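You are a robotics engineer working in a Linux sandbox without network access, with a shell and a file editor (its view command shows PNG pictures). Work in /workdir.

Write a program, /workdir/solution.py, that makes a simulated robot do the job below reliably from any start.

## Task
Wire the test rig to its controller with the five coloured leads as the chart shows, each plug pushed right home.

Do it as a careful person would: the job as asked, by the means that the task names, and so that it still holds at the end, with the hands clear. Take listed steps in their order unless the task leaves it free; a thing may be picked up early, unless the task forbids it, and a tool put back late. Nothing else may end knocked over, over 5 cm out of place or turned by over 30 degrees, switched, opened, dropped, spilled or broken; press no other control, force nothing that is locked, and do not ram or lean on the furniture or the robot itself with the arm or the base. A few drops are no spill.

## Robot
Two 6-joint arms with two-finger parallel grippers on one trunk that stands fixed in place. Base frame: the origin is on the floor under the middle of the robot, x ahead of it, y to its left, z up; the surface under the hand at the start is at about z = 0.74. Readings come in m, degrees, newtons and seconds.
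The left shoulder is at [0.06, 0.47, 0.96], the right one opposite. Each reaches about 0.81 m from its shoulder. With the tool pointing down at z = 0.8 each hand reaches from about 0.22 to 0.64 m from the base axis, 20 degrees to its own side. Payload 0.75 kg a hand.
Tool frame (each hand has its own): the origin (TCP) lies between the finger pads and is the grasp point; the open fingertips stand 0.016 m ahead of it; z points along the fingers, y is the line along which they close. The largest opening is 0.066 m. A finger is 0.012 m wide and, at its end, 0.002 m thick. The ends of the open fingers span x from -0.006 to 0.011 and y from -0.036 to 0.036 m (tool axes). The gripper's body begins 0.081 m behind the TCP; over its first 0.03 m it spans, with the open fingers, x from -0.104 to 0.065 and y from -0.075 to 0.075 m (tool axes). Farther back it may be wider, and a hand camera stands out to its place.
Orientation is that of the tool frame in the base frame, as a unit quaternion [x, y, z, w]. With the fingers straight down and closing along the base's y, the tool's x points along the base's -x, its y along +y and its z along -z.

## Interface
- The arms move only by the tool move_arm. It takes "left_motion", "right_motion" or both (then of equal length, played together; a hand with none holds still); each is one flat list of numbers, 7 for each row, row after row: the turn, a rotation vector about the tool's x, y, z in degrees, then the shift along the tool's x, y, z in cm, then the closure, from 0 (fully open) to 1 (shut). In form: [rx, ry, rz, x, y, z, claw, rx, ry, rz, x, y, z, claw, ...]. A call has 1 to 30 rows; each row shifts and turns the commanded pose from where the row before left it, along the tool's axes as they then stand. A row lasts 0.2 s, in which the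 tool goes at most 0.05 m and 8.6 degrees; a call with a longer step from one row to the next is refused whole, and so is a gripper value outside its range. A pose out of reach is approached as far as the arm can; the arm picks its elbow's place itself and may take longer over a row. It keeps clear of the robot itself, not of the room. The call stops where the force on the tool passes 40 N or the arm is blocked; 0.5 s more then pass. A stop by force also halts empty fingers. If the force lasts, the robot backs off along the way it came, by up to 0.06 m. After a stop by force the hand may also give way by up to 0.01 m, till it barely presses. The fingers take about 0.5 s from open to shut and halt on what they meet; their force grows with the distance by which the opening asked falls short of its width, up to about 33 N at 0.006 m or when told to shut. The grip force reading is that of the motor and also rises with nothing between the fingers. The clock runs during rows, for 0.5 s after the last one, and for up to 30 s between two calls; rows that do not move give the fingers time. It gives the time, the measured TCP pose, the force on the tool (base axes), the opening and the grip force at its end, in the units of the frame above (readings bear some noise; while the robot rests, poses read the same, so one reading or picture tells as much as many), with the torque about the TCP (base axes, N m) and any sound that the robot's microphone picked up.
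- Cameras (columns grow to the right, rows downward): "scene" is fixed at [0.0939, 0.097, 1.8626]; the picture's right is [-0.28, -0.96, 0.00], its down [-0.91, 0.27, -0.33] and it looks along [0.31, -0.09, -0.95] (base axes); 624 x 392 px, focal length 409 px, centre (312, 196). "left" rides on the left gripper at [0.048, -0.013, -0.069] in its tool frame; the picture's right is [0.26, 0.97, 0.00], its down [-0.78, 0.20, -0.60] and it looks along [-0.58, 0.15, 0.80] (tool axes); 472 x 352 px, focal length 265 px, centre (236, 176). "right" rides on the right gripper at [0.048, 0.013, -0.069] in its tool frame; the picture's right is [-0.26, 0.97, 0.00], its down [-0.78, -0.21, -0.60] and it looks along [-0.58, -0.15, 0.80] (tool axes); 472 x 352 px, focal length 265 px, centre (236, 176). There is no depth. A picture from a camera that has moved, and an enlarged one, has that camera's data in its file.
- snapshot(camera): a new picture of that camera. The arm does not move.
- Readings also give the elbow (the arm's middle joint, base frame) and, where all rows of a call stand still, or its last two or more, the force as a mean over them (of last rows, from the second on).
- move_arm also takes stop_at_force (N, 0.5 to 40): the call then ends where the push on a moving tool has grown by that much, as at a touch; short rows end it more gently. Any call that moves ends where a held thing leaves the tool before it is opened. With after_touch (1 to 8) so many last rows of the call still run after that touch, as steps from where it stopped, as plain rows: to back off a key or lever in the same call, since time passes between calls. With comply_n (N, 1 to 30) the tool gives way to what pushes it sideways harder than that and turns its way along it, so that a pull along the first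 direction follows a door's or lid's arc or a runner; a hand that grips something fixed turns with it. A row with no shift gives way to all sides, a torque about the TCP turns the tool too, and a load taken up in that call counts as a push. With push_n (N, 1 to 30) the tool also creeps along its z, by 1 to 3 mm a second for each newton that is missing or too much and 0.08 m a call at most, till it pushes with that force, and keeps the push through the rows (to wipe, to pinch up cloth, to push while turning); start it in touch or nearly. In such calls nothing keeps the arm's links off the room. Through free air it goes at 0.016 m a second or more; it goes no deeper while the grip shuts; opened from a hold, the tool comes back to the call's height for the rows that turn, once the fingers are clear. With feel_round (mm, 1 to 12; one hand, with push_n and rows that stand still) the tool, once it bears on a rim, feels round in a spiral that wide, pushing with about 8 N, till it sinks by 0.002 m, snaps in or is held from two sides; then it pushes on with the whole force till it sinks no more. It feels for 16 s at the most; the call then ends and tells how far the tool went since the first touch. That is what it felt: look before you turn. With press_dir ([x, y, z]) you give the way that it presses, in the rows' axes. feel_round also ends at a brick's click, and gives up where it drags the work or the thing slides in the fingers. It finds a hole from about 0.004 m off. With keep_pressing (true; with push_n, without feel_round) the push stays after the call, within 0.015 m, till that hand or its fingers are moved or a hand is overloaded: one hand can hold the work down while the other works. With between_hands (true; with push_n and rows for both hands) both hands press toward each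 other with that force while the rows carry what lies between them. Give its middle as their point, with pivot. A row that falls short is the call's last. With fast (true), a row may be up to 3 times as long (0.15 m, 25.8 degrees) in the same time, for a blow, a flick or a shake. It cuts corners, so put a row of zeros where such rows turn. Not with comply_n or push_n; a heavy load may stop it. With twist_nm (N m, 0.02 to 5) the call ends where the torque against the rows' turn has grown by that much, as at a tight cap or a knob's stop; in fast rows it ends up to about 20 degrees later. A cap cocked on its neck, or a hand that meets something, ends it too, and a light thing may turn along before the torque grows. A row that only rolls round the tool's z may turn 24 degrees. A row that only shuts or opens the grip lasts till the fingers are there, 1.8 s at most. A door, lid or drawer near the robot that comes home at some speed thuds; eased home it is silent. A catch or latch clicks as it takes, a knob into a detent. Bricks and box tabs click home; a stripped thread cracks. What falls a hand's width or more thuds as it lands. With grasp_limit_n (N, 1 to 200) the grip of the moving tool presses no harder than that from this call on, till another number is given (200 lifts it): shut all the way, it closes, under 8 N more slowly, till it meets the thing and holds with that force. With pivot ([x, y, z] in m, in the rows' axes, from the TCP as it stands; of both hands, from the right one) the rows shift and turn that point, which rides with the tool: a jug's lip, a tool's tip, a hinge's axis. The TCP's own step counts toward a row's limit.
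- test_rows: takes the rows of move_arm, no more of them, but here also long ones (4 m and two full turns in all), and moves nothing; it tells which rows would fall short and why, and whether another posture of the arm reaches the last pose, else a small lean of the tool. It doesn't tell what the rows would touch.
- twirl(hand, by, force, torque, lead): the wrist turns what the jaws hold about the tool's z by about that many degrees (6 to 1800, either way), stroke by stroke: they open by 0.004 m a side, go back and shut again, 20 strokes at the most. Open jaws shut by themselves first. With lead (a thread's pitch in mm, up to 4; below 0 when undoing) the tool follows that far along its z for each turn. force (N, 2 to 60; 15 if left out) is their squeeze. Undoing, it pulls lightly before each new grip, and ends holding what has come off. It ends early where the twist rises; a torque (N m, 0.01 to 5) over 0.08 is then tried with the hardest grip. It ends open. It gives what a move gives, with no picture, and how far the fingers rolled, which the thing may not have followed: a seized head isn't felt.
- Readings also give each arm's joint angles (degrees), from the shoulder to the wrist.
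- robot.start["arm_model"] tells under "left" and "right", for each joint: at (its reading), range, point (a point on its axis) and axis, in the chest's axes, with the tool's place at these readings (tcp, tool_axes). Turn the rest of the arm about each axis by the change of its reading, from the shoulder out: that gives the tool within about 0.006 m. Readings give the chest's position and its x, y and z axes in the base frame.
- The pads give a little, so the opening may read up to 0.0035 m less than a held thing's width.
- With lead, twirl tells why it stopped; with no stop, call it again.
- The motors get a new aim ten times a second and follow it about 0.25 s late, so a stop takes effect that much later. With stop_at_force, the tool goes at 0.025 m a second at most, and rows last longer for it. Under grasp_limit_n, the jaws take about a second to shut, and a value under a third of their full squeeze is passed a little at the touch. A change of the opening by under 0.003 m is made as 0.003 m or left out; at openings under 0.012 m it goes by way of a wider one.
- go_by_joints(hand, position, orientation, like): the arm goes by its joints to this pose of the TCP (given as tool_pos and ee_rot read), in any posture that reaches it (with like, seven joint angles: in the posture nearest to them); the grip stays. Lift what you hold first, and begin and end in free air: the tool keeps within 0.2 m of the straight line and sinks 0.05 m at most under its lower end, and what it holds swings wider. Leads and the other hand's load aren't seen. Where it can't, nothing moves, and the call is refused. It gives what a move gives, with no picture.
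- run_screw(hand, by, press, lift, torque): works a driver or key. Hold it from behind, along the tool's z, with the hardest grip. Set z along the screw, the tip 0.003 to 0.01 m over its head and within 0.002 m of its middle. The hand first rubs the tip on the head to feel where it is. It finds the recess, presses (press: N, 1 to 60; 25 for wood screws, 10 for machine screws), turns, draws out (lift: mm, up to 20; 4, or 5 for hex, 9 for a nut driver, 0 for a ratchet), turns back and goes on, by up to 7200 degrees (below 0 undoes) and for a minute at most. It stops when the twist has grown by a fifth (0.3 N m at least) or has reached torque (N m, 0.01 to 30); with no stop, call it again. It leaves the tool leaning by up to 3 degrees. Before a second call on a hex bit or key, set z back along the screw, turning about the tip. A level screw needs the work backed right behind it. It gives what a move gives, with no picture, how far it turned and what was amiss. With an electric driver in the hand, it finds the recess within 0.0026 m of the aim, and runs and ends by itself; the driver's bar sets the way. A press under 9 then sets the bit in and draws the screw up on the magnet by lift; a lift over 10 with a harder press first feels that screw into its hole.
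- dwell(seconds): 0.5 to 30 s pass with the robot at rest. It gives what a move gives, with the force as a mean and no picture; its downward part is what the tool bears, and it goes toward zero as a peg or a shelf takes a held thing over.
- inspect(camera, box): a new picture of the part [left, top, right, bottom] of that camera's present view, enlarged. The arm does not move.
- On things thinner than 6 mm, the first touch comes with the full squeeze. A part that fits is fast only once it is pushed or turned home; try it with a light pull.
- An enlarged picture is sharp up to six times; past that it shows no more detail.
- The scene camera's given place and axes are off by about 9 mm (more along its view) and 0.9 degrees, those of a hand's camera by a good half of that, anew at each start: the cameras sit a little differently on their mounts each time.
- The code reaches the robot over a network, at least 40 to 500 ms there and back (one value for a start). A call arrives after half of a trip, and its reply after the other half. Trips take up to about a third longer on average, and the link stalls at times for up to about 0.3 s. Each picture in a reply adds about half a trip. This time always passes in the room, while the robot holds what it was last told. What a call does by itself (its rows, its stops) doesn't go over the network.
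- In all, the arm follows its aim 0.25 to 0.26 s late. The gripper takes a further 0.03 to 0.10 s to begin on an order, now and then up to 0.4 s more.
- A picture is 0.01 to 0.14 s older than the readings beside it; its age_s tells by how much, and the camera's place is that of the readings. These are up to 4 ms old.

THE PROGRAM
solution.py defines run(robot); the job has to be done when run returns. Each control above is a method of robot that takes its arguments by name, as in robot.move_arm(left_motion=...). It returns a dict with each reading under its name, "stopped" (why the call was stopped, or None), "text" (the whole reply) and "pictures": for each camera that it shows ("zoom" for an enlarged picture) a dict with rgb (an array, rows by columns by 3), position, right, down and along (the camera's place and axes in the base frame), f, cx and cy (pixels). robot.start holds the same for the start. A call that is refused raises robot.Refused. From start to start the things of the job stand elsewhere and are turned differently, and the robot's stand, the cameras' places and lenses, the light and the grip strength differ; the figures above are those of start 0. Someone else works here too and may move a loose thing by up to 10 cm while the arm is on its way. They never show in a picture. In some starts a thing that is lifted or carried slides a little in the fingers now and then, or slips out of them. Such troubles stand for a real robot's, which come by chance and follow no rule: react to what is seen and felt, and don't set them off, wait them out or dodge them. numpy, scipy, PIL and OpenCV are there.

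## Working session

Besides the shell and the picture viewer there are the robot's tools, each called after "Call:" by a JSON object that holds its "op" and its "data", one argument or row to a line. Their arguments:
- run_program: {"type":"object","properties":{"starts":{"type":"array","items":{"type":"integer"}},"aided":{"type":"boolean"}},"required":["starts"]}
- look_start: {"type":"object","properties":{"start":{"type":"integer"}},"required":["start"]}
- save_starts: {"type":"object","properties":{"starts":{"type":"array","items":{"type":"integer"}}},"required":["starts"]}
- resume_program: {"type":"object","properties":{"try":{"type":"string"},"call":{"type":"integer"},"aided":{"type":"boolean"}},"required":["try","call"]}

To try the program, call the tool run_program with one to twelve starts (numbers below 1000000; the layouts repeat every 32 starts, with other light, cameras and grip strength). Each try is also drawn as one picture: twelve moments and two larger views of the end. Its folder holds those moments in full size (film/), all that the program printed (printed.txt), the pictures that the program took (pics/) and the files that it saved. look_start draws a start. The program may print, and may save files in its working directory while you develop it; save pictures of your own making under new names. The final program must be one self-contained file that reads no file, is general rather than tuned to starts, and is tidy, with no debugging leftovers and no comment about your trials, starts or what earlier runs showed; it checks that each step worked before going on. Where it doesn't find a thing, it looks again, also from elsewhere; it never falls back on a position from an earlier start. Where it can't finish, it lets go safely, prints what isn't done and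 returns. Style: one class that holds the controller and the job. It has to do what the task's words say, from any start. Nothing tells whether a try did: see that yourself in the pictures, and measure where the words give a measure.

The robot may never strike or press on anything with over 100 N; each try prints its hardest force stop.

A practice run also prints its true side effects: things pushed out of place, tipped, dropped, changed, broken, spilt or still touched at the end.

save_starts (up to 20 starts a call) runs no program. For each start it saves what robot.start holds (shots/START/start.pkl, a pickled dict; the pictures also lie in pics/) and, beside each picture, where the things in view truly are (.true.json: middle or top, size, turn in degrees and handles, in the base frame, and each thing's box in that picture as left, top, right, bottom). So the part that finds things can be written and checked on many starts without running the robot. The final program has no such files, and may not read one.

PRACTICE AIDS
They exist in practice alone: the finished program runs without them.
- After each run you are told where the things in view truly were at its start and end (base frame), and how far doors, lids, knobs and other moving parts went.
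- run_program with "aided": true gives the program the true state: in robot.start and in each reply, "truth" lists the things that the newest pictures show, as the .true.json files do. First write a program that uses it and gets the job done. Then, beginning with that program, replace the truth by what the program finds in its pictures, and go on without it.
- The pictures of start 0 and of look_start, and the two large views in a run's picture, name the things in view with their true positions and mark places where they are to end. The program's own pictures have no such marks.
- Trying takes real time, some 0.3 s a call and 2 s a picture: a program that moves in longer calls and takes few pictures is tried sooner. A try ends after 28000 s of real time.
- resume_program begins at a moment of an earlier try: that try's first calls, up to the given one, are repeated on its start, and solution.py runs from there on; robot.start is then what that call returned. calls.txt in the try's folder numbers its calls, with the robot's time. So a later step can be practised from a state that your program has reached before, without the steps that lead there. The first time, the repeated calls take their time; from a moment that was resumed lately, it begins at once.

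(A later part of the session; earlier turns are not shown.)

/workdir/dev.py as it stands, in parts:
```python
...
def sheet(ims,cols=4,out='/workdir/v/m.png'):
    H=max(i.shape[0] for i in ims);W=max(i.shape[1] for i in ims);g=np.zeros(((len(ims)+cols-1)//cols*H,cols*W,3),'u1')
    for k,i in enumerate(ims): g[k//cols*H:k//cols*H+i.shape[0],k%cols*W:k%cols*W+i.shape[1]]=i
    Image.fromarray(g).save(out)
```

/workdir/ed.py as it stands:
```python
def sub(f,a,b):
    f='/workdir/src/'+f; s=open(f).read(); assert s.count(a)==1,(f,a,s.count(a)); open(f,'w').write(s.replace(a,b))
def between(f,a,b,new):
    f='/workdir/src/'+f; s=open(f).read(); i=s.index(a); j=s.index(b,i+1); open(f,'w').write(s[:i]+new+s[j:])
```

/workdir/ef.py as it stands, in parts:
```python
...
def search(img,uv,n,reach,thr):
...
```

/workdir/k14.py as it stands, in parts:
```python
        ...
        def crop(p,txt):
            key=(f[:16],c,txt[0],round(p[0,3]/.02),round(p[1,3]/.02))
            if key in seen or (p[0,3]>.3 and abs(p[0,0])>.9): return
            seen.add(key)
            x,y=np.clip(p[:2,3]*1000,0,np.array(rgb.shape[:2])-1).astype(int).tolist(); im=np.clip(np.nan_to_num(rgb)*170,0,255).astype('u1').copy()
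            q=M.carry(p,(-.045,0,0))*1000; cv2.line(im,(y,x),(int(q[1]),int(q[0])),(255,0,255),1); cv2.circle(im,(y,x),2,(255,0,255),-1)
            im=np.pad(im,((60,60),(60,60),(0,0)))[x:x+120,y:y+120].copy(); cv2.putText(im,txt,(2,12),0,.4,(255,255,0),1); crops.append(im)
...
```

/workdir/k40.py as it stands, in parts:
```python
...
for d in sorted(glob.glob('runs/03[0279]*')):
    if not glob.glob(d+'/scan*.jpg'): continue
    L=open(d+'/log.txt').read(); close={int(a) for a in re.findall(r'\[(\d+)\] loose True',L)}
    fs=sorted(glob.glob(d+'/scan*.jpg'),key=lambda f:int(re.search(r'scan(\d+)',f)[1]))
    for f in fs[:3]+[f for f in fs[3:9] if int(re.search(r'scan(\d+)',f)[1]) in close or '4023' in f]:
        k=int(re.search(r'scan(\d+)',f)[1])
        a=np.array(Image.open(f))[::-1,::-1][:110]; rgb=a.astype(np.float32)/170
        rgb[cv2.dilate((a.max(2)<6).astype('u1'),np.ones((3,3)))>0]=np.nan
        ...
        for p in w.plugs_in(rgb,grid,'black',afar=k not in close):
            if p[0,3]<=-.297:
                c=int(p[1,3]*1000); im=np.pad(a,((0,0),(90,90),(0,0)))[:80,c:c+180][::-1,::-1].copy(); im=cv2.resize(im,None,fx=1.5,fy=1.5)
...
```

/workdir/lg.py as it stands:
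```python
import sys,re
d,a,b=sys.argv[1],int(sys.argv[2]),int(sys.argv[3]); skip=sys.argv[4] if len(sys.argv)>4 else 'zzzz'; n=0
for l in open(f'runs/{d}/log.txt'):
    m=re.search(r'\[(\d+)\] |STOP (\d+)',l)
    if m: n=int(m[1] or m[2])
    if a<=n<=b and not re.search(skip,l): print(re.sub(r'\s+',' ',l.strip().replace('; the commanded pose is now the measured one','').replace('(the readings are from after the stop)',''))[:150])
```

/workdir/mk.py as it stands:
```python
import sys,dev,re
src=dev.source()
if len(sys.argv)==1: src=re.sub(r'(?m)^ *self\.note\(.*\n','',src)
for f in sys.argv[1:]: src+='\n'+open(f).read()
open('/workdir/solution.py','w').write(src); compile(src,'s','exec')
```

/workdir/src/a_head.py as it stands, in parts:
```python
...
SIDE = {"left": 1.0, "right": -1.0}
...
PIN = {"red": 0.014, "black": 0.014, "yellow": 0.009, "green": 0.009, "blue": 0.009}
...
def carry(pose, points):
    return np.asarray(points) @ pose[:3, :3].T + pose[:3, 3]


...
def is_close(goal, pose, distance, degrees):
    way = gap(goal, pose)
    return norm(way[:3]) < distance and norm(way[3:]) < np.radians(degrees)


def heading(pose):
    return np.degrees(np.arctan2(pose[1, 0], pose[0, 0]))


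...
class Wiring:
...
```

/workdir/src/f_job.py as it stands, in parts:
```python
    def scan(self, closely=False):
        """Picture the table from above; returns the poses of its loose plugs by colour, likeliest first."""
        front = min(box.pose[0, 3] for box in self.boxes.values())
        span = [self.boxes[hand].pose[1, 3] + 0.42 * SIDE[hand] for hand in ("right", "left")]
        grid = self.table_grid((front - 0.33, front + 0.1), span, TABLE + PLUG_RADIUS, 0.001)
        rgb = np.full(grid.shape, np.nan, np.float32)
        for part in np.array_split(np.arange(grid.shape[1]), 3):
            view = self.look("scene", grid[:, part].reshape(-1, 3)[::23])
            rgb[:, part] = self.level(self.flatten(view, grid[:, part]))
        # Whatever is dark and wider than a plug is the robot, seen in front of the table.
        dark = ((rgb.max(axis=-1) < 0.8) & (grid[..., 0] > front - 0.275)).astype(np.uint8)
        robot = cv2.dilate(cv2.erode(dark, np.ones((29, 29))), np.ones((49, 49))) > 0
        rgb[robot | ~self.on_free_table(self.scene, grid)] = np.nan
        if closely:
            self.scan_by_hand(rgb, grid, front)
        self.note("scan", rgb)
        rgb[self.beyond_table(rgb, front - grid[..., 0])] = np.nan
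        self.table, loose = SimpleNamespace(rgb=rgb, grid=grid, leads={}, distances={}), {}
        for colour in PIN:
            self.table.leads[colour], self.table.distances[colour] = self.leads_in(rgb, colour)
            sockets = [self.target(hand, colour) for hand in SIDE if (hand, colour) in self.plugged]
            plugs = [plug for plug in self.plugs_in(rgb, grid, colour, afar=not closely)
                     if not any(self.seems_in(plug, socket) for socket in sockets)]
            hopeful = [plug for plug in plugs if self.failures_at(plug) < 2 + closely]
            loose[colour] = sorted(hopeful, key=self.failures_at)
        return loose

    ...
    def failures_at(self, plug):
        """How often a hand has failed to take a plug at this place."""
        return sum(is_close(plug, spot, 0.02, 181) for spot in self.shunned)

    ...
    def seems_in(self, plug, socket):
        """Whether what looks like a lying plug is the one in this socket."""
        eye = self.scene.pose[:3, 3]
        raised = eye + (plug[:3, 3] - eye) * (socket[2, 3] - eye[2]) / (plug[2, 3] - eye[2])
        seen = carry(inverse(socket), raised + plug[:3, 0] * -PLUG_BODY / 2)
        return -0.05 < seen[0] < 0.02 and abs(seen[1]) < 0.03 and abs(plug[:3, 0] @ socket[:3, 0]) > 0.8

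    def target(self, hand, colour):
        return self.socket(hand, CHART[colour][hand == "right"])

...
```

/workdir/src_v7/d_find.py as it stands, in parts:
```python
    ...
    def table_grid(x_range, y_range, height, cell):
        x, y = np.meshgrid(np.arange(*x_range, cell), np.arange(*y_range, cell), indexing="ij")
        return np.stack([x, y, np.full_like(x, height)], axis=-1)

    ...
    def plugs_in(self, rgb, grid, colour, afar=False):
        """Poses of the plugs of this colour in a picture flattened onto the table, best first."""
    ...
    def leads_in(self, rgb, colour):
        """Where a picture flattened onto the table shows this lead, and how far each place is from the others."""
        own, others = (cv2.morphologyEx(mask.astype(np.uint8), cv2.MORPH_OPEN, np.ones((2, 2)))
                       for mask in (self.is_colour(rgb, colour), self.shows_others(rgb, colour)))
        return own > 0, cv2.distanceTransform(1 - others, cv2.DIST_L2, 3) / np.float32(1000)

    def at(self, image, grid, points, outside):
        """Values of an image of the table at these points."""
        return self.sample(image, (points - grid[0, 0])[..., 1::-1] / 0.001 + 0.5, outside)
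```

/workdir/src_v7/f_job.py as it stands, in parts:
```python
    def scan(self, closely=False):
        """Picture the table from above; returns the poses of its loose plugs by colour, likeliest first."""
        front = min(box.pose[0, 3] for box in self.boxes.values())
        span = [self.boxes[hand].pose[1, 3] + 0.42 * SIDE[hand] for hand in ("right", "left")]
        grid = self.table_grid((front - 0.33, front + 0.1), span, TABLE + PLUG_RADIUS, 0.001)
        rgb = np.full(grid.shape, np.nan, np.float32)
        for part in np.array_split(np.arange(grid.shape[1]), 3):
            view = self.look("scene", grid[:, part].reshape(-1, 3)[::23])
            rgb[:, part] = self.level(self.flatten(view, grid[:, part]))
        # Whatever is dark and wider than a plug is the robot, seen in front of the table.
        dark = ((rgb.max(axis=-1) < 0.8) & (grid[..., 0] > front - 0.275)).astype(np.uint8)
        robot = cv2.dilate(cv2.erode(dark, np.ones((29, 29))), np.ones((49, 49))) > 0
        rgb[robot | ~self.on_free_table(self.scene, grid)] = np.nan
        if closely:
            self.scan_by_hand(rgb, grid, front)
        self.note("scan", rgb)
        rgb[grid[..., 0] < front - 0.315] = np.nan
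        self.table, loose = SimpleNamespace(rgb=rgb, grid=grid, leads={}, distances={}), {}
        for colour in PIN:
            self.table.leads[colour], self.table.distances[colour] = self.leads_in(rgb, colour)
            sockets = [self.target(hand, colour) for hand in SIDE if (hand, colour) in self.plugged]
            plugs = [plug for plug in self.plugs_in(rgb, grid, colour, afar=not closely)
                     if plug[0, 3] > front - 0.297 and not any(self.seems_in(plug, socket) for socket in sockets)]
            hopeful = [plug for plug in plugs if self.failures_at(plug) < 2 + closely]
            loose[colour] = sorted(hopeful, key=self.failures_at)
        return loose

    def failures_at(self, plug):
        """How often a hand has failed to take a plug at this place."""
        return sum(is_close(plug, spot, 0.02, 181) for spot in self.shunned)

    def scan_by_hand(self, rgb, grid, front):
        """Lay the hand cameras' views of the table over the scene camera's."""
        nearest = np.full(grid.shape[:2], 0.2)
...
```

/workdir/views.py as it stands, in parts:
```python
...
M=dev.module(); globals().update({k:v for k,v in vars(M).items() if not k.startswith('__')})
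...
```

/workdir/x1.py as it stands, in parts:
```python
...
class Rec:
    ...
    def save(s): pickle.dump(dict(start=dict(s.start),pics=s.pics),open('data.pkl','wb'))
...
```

Call:
{"op": "resume_program", "data": {
  "try": "runs/039_start4004",
  "call": 98
}}

```text
start 4004: the program ran to its end; ended at 265 s after 71 calls; force stops 0; side effects: none; picture: runs/042_start4004/film.png
truly, at the start (base frame, m): red lead middle [0.334, 0.027, 0.743]; red plug middle [0.327, 0.374, 0.748], turned 4.0 degrees; red plug middle [0.336, -0.321, 0.748], turned 3.0 degrees; black lead middle [0.237, -0.053, 0.743]; black plug middle [0.231, 0.273, 0.748], turned 2.0 degrees; black plug middle [0.244, -0.38, 0.748], turned 2.0 degrees; yellow lead middle [0.369, -0.055, 0.744]; yellow plug middle [0.271, 0.25, 0.748], turned 16.0 degrees; yellow plug middle [0.435, -0.368, 0.748], turned 13.0 degrees; green lead middle [0.271, 0.028, 0.743]; green plug middle [0.257, 0.388, 0.748], turned 3.0 degrees; green plug middle [0.287, -0.332, 0.748], turned 3.0 degrees; blue lead middle [0.414, 0.061, 0.743]; blue plug middle [0.369, 0.394, 0.748], turned 9.0 degrees; blue plug middle [0.458, -0.272, 0.748], turned 9.0 degrees
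truly, at the end (base frame, m): red lead middle [0.334, 0.027, 0.743]; red plug middle [0.328, 0.375, 0.748], turned 33.0 degrees; red plug middle [0.336, -0.321, 0.748], turned 128.0 degrees; black lead middle [0.352, 0.129, 0.761]; black plug middle [0.481, 0.345, 0.79], turned -90.0 degrees; black plug middle [0.481, -0.095, 0.79], turned -92.0 degrees; yellow lead middle [0.369, -0.055, 0.744]; yellow plug middle [0.272, 0.25, 0.748], turned 26.0 degrees; yellow plug middle [0.434, -0.368, 0.748], turned 138.0 degrees; green lead middle [0.272, 0.028, 0.743]; green plug middle [0.258, 0.388, 0.748], turned 137.0 degrees; green plug middle [0.286, -0.332, 0.748], turned 117.0 degrees; blue lead middle [0.419, 0.007, 0.76]; blue plug middle [0.479, 0.105, 0.79], turned -88.0 degrees; blue plug middle [0.479, -0.175, 0.79], turned 49.0 degrees
('039_start4004', 'w098') 0.0

gaps [0.3, 0.4, -0.2, 0.9] real 212
[3] loose False {'red': [(319, 384, 98), (329, -338, -90)], 'black': [(225, 284, 90), (237, -396, -90), (191, 
== [3] t=155.5 black ('left', 225.3, 284.4, 90, 'space', 23.899999618530273) ('right', 237.3, -395.6, -90, 'sp
[6] plan left (0.016, 0, 10, 24, 0.021, 0.0) False 46.0 0.0166
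[12] gripped left 0.0146
[12] spot left [307. 270.9 747.4] 90
[18] plan left (0.016, 0, 25.0, 0, 0.024, 0.0005) True 0.0 0.0563
[25] gripped left 0.0146
[27] plan right (0.016, 0, 25.0, -16, 0.021, 0.0) True 16.0 0.0092
[33] gripped right 0.0146
[36] socket [490.4 349.7 793.4] ypr [ 0.2 -0. 0. ] hits 34 0
[45] pressed 16 [ 2.1 -0.2 -1.9] [-35.3, 3.0, 6.5]
[51] socket [486.2 351.3 789.3] ypr [ 0.2 0. -0. ] hits 39 0
[51] seat left black -0.2
[53] socket [487. -94.7 790.4] ypr [ 0.1 0. -0. ] hits 31 0
[62] pressed 16 [-0.2 0.5 0.3] [-31.3, -13.3, 6.2]
[68] socket [487.3 -94.1 790.2] ypr [0.1 0. 0. ] hits 38 0
[68] seat right black 0.9
```

```bash
cd /workdir && grep loose runs/041_start4004/log.txt runs/042_start4004/log.txt | cut -c1-330; sed -i 's/if p\[0,3\]<=-.297:/if p[0,3]<=-.285:/; s/\[::-1,::-1\]\[:110\]/[::-1,::-1][:110]/' k40.py && python3 k40.py && python3 - <<'E'
from PIL import Image
a=Image.open('/workdir/v/m.png'); b=Image.open('/workdir/runs/041_start4004/scan003.jpg').crop((0,300,1257,430))
im=Image.new('RGB',(max(a.size[0],1257),a.size[1]+130)); im.paste(a,(0,130)); im.paste(b,(0,0)); im.save('/workdir/v/m.png')
E
```

```text
runs/041_start4004/log.txt: [3] loose False {'red': [(319, 384, 98), (329, -338, -90)], 'black': [(191, 270, -90), (191, 330, 90), (189, -146, 90)]}
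runs/042_start4004/log.txt: [3] loose False {'red': [(319, 384, 98), (329, -338, -90)], 'black': [(225, 284, 90), (237, -396, -90), (191, 276, -90), (191, -205, -98), (191, -146, 98)], 'yellow': [(261, 262, 105), (427, -385, -83)], 'green': [(279, -350, -90), (251, 402, 90)]}
154 35
```

View /workdir/v/m.png

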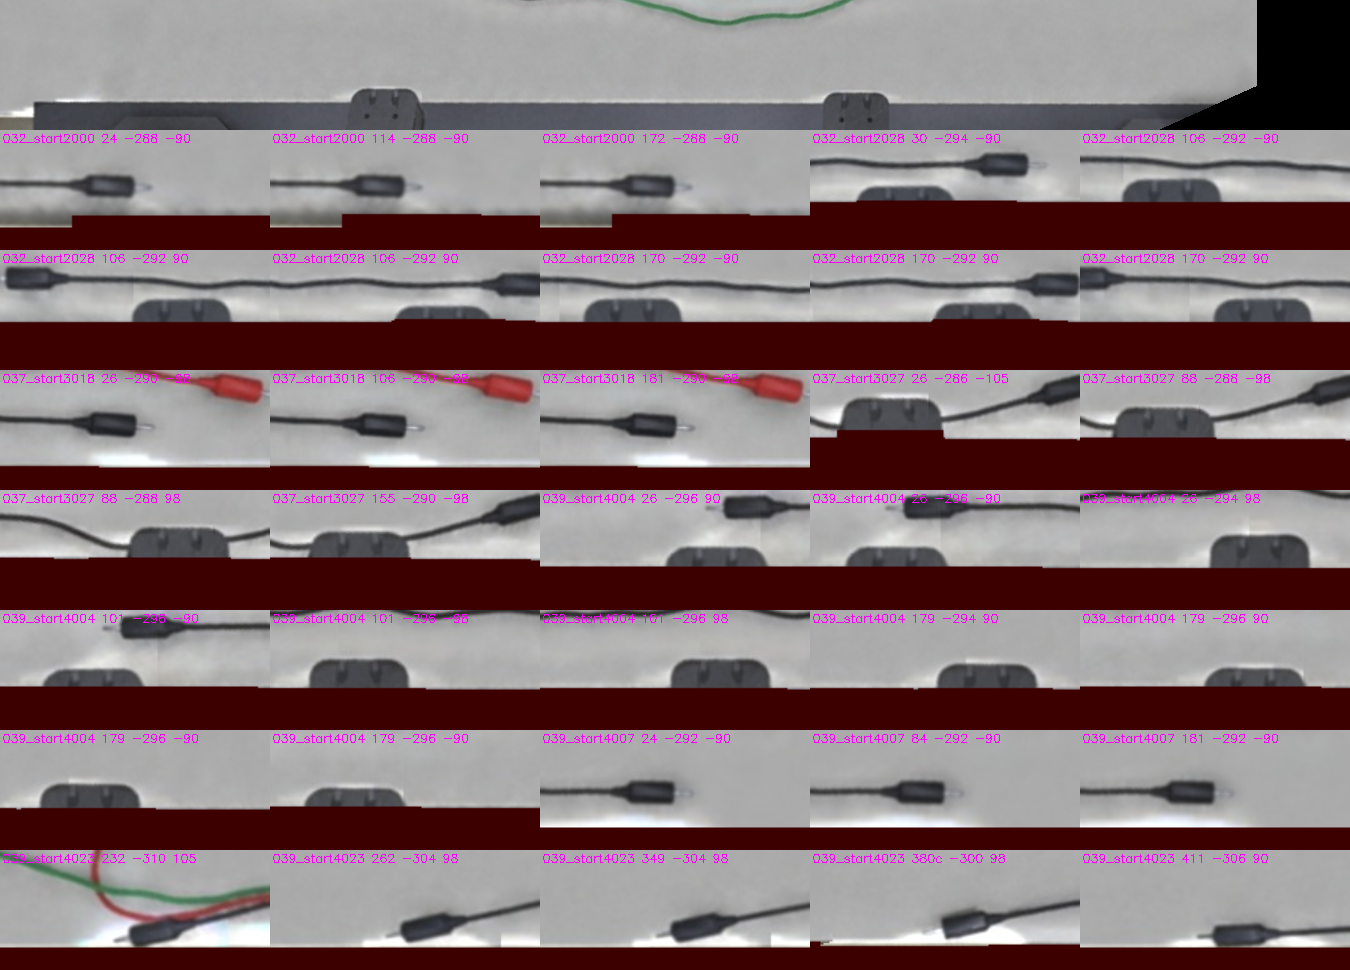

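```bash
cd /workdir && python3 - <<'E'
from ed import *
between('f_job.py','    @staticmethod\n    def beyond_table','    def failures_at','''    @staticmethod
    def beyond_table(rgb, depth):
        """Where a picture flattened onto the table shows the floor or the robot at its near edge.

        depth is each place's distance from the boxes.
        """
        other = (depth > 0.315) | (depth > 0.275) & ~(rgb.min(axis=-1) > 0.85)
        return cv2.morphologyEx(other.astype(np.uint8), cv2.MORPH_OPEN, np.ones((31, 45))) > 0

''')
E
cat > k43.py <<'E'
from views import *
w=M.Wiring.__new__(M.Wiring); ims=[]; n=0; same=0
for d in sorted(glob.glob('runs/0[23]*')):
    if int(d[5:8])<26 or not glob.glob(d+'/scan*.jpg'): continue
    L=open(d+'/log.txt').read(); close={int(a) for a in re.findall(r'\[(\d+)\] loose True',L)}
    num=lambda f:int(re.search(r'scan(\d+)',f)[1]); fs=sorted(glob.glob(d+'/scan*.jpg'),key=num)
    for f in fs[:5]+[f for f in fs[5:9] if num(f) in close]:
        k=num(f); a=np.array(Image.open(f))[::-1,::-1][:110]; rgb=a.astype(np.float32)/170
        if np.array(Image.open(f)).shape[0] not in(430,431): continue
        rgb[cv2.dilate((a.max(2)<6).astype('u1'),np.ones((3,3)))>0]=np.nan
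        grid=w.table_grid((-.33,-.33+.1095),(0,a.shape[1]*.001-.0005),.7474,.001); n+=1
        old=rgb.copy(); old[grid[...,0]<-.315]=np.nan; rgb[w.beyond_table(rgb,-grid[...,0])]=np.nan
        A=[p for p in w.plugs_in(old,grid,'black',afar=k not in close) if -.297<p[0,3]<-.25]; B=[p for p in w.plugs_in(rgb,grid,'black',afar=k not in close) if p[0,3]<-.25]
        b=np.where(np.isnan(rgb),(60,0,0),a).astype('u1')
        for tag,X,Y in(('lost',A,B),('new',B,A)):
            for p in X:
                if any(is_close(p,q,.006,20) for q in Y): same+=tag=='new'; continue
                c=int(p[1,3]*1000); im=cv2.resize(np.pad(b,((0,0),(90,90),(0,0)))[:80,c:c+180][::-1,::-1].copy(),None,fx=1.5,fy=1.5)
                cv2.putText(im,f'{tag} {d[5:]} {k}{"c"*(k in close)} {1000*p[0,3]:.0f} {heading(p):.0f}',(2,12),0,.4,(255,0,255),1); ims.append(im)
print(n,same,len(ims)); dev.sheet(ims[:40],5)
E
time python3 k43.py
```

```text
304 280 33
real	1m37.330s
user	1m35.614s
sys	0m0.402s
```

View /workdir/v/m.png

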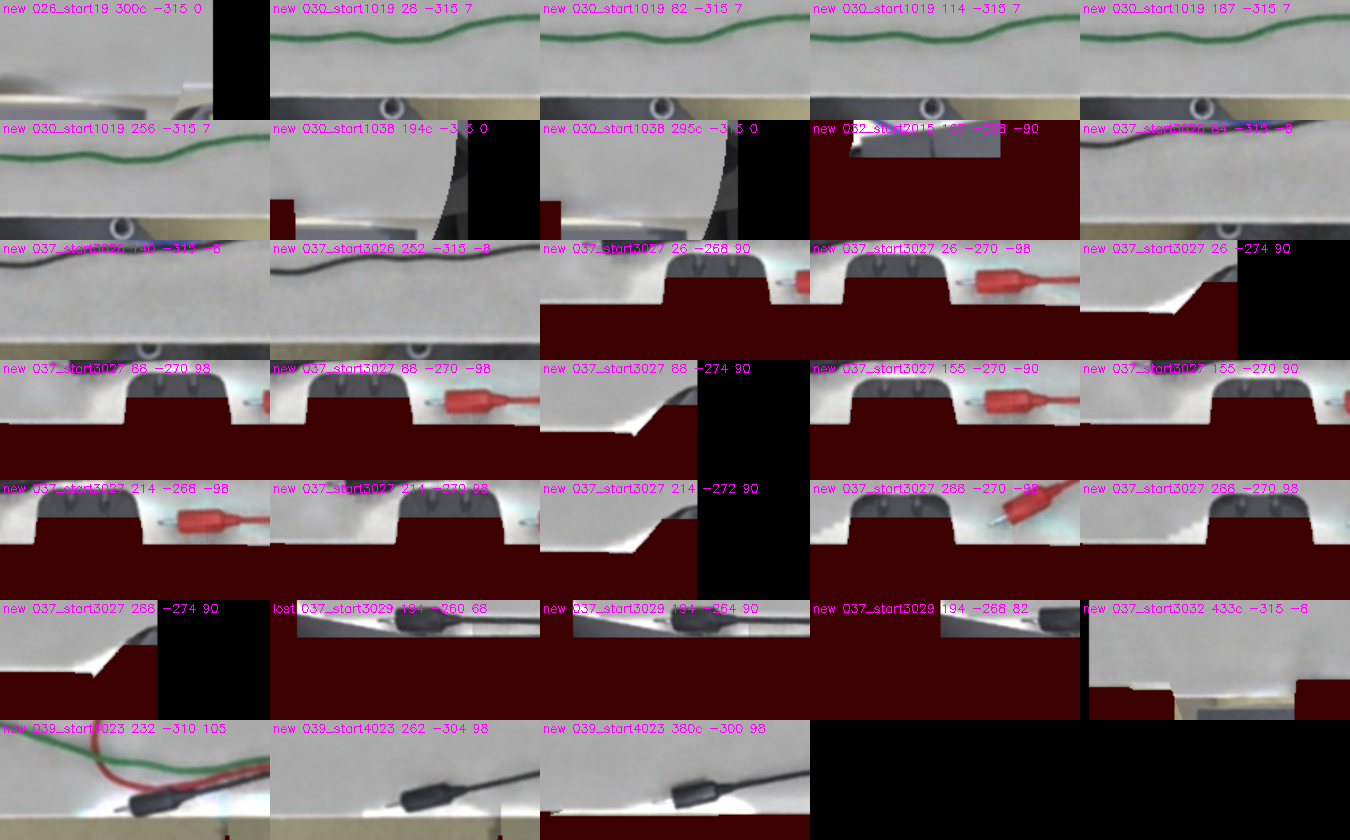

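```bash
cd /workdir && python3 - <<'E'
from ed import *
between('f_job.py','        rgb[self.beyond_table(','    def failures_at','''        rgb[grid[..., 0] < front - 0.315] = np.nan
        # The floor and the robot show as a broad band along the table's near edge; a plug there is only a bump on it.
        band = (grid[..., 0] < front - 0.295) & ~(rgb.min(axis=-1) > 0.85)
        band = cv2.morphologyEx(band.astype(np.uint8), cv2.MORPH_OPEN, np.ones((15, 45)))
        self.table, loose = SimpleNamespace(rgb=rgb, grid=grid, leads={}, distances={}), {}
        for colour in PIN:
            lead, self.table.distances[colour] = self.leads_in(rgb, colour)
            self.table.leads[colour] = lead & (band == 0)
            sockets = [self.target(hand, colour) for hand in SIDE if (hand, colour) in self.plugged]
            plugs = [plug for plug in self.plugs_in(rgb, grid, colour, afar=not closely)
                     if not self.at(band, grid, carry(plug, [(-0.008, 0, 0), (-0.02, 0, 0)]), 1).any()
                     and not any(self.seems_in(plug, socket) for socket in sockets)]
            hopeful = [plug for plug in plugs if self.failures_at(plug) < 2 + closely]
            loose[colour] = sorted(hopeful, key=self.failures_at)
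        return loose

''')
s=open('k43.py').read()
s=s.replace("old=rgb.copy(); old[grid[...,0]<-.315]=np.nan; rgb[w.beyond_table(rgb,-grid[...,0])]=np.nan","rgb[grid[...,0]<-.315]=np.nan; band=cv2.morphologyEx(((grid[...,0]<-.295)&~(rgb.min(axis=-1)>.85)).astype('u1'),cv2.MORPH_OPEN,np.ones((15,45))); P=w.plugs_in(rgb,grid,'black',afar=k not in close)")
s=s.replace("A=[p for p in w.plugs_in(old,grid,'black',afar=k not in close) if -.297<p[0,3]<-.25]; B=[p for p in w.plugs_in(rgb,grid,'black',afar=k not in close) if p[0,3]<-.25]","A=[p for p in P if -.297<p[0,3]<-.25]; B=[p for p in P if p[0,3]<-.25 and not w.at(band,grid,carry(p,[(-.008,0,0),(-.02,0,0)]),1).any()]")
s=s.replace("np.where(np.isnan(rgb),(60,0,0),a)","np.where(band[...,None]>0,a*.6+(60,0,0),a)")
open('k43.py','w').write(s)
E
time python3 k43.py
```

```text
304 281 3
real	0m51.572s
user	0m50.779s
sys	0m0.339s
```

View /workdir/v/m.png

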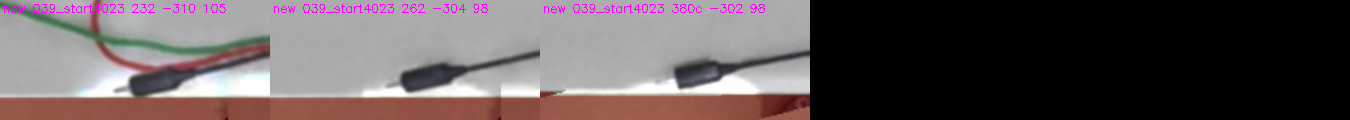

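```bash
cd /workdir && grep -v "^[0-9]* [0-9.]* s [a-z_]*$" runs/038_start4007/calls.txt | cut -c1-150 | head -20; sed -n 22,62p runs/038_start4007/calls.txt | tr '\n' '|' | cut -c1-1200; echo; python3 lg.py 039_start4007 20 62 | cut -c1-140 | head -40
```

```text
22 43.0 s inspect|23 43.7 s inspect|24 44.4 s inspect|25 48.7 s move_arm|26 52.9 s move_arm|27 53.4 s inspect|28 55.7 s move_arm|29 56.2 s inspect|30 58.0 s move_arm|31 59.1 s move_arm|32 60.5 s move_arm|33 62.7 s move_arm|34 67.1 s move_arm|35 67.5 s inspect|36 68.1 s inspect|37 68.8 s inspect|38 73.1 s move_arm|39 77.9 s move_arm|40 78.3 s inspect|41 80.8 s move_arm|42 81.2 s inspect|43 82.9 s move_arm|44 84.0 s move_arm|45 85.2 s move_arm|46 86.5 s move_arm|47 90.9 s move_arm|48 91.4 s inspect|49 93.3 s move_arm|50 93.7 s inspect|51 95.4 s move_arm|52 96.5 s move_arm|53 97.7 s move_arm|54 99.1 s move_arm|55 100.2 s move_arm|56 101.3 s move_arm|57 102.5 s move_arm|58 103.8 s move_arm|59 110.2 s move_arm|60 111.3 s move_arm|61 111.8 s inspect|62 113.3 s move_arm|

[24] loose False {'red': [(363, 350, 90), (487, -374, -83)], 'black': [(243, -270, -90), (255, 418, 90)], 'yellow': [(473, 428, 82), (435, -
== [24] t=41.9 red ('left', 363.3, 349.8, 90, 'space', 58.099998474121094) ('right', 487.3, -374.0, -83, 'space', 107.4000015258789)
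[27] sight [375.8 349.2 747.6] ypr [91.7 0.8 -3.8] hits 46 0
[27] plan left (0.016, 0, 25.0, 0, 0.024, 0.0005) True 0.0 0.0924
[29] sight [376.4 348.4 748.1] ypr [91.9 1.4 -5. ] hits 61 0
[32] settle [ -0.7 8.1 -14.6] [ 0.1 -0.1 -0.1] -> [-2.5 1.6 -1. ] [-0.1 0.1 0. ] 3 calls F [-2.6, 2.6, -4.4]
[36] settle [ 0.5 1.9 -5.4] [-0. 0.1 -0.2] -> [ 0.8 -0.2 0.9] [-0.2 -0.1 0.2] 3 calls F [0.6, 0.3, -6.5]
[37] gripped left 0.0144
[39] sight [ 490.2 -371.8 747.3] ypr [-81.3 0.1 1.6] hits 42 0
[39] plan right (0.016, 0, 25.0, 16, 0.021, 0.0) True 16.0 0.0063
[41] sight [ 489.8 -370.9 747.8] ypr [-81.3 0.1 -0.3] hits 64 0
[42] settle [ 3.7 -6.7 -13.8] [-0.1 -0.4 0.2] -> [ 0.3 1. -0.3] [ 0.1 0.2 -0.3] 1 calls F [2.7, 3.3, 4.6]
[44] settle [ 3.1 -0.6 -4.9] [0.2 0. 0.1] -> [ 0.3 -0.4 0.2] [-0.1 0.1 -0.3] 1 calls F [-10.0, -4.7, 4.8]
[45] gripped right 0.0146
[46] insert left red
[47] settle [13. 1.9 2.1] [ 0.4 -0.5 0. ] -> [-0.8 1. 0.9] [ 0.1 0. -0.3] 1 calls F [-9.1, -1.2, 1.7]
[48] held [506.5 464.5 788.8] ypr [ 1.3 0.3 -9.6] hits 37 0
[48] socket [545.2 464.2 789.6] ypr [ 0.4 -0. 0. ] hits 35 0
[48] inhand [-12.4 0.4 18.7] 25.3 -10.0 0.0076
[51] settle [0.7 0.5 0.1] [-0.1 -0.1 0.3] -> [0.7 0.5 0.1] [-0.1 -0.1 0.3] 0 calls F [-9.0, -0.5, 2.3]
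[51] press 2 [-17.7 -0.6 -0.1] [-9.0, -0.5, 2.3]
[52] press 6 [-11. 0.1 -0.9] [-13.3, 0.8, 1.6]
[53] press 9 [-8.6 -0. -0.6] [-16.8, 0.2, -0.3]
[54] press 12 [-4.1 -0.3 -0.9] [-21.1, -0.5, 1.5]
[55] press 14 [ 1.2 0.3 -0. ] [-23.0, -2.7, -1.8]
[56] press 16 [ 1.6 0.4 -0.1] [-35.9, -1.4, 1.0]
[57] pressed 16 [ 1.7 0.4 -0.1] [-36.3, -0.1, 2.9]
```

View /workdir/runs/038_start4007/film.png

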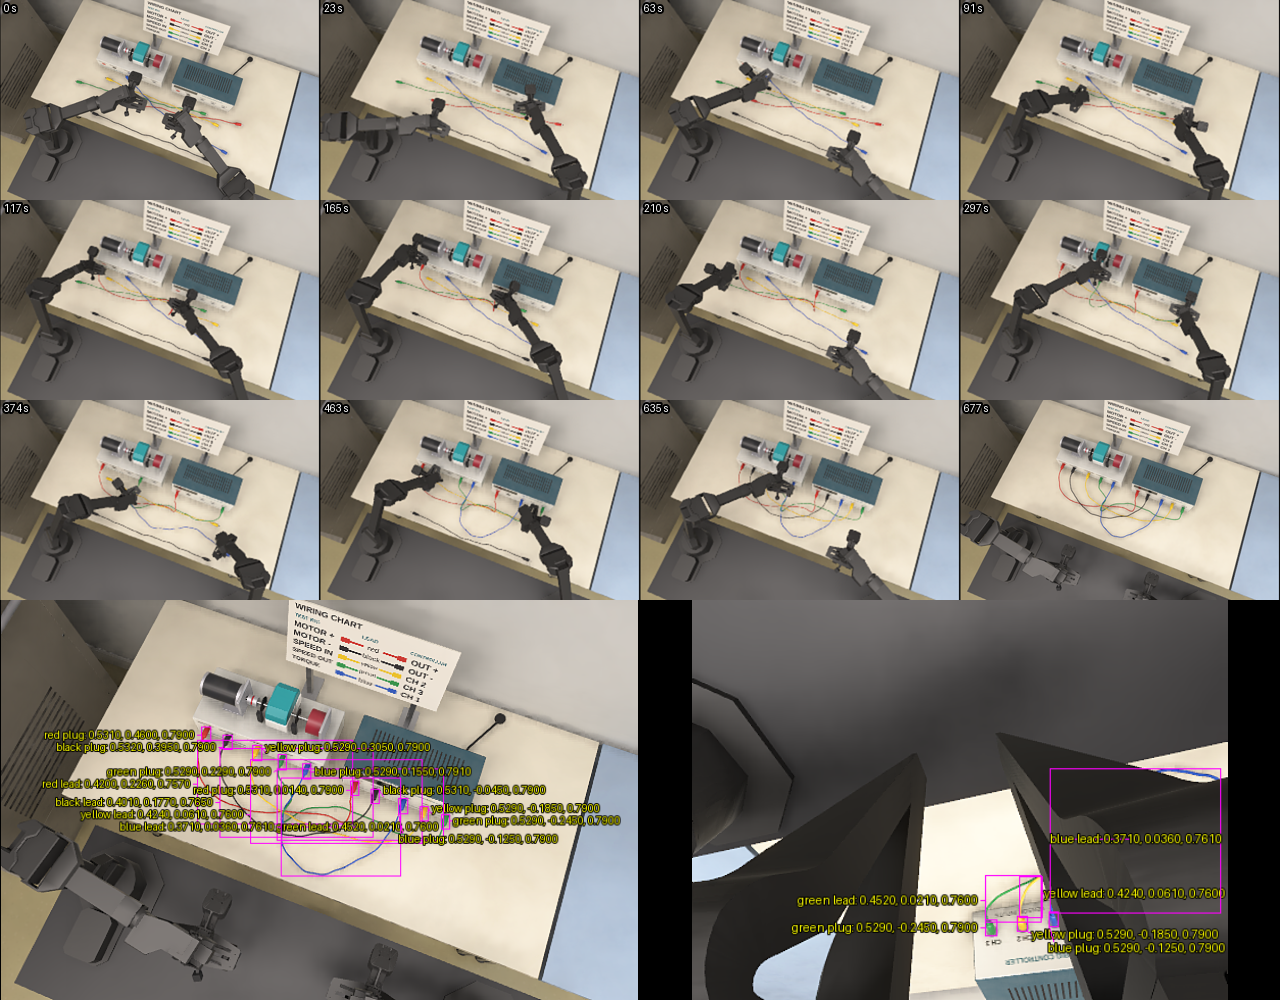

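```bash
cd /workdir && python3 mk.py rec.py && diff <(cat src_v7/[a-y]_*.py) <(cat src/[a-y]_*.py)
```

```text
49c49
< DISC_RADIUS = 0.0115
---
> DISC_RADIUS = 0.01155
768a769,771
>         # The floor and the robot show as a broad band along the table's near edge; a plug there is only a bump on it.
>         band = (grid[..., 0] < front - 0.295) & ~(rgb.min(axis=-1) > 0.85)
>         band = cv2.morphologyEx(band.astype(np.uint8), cv2.MORPH_OPEN, np.ones((15, 45)))
771c774,775
<             self.table.leads[colour], self.table.distances[colour] = self.leads_in(rgb, colour)
---
>             lead, self.table.distances[colour] = self.leads_in(rgb, colour)
>             self.table.leads[colour] = lead & (band == 0)
774c778,779
<                      if plug[0, 3] > front - 0.297 and not any(self.seems_in(plug, socket) for socket in sockets)]
---
>                      if not self.at(band, grid, carry(plug, [(-0.008, 0, 0), (-0.02, 0, 0)]), 1).any()
>                      and not any(self.seems_in(plug, socket) for socket in sockets)]
1275c1280
<         for up, within in ((0, 0.002), (0, 0.001), (-0.002, 0.001), (0.002, 0.001)):
---
>         for up, within in ((0, 0.0015), (0, 0.001), (-0.002, 0.001), (0.002, 0.001)):
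1283c1288
<                 view, self.target(hand, colour), self.pose(hand) @ load.pose, colour, (0.0003, 0.002, 0.002))
---
>                 view, self.target(hand, colour), self.pose(hand) @ load.pose, colour, (0.002, 0.002, 0.002))
1292c1297
<             if self.press(hand, home, load.socket[:3, 0], pin, PUSHES) < pin / 2 and self.holds(hand):
---
>             if self.press(hand, home, load.socket[:3, 0], pin, entered=False) < pin / 2 and self.holds(hand):
1297c1302
<     def press(self, hand, home, way, pin, pushes):
---
>     def press(self, hand, home, way, pin, entered):
1302c1307
<         for force in pushes:
---
>         for force in FIRM_PUSHES if entered else PUSHES:
1309c1314,1315
<             missed = force >= 9 and remainder() > pin - 0.0015
---
>             # A pin that bears on the socket's rim would skid off it under a harder push.
>             missed = force >= 9 and remainder() > (pin / 2 if force >= 12 and not entered else pin - 0.0015)
1334c1340
<         self.press(hand, home, socket[:3, 0], PIN[colour], FIRM_PUSHES)
---
>         self.press(hand, home, socket[:3, 0], PIN[colour], entered=True)
```

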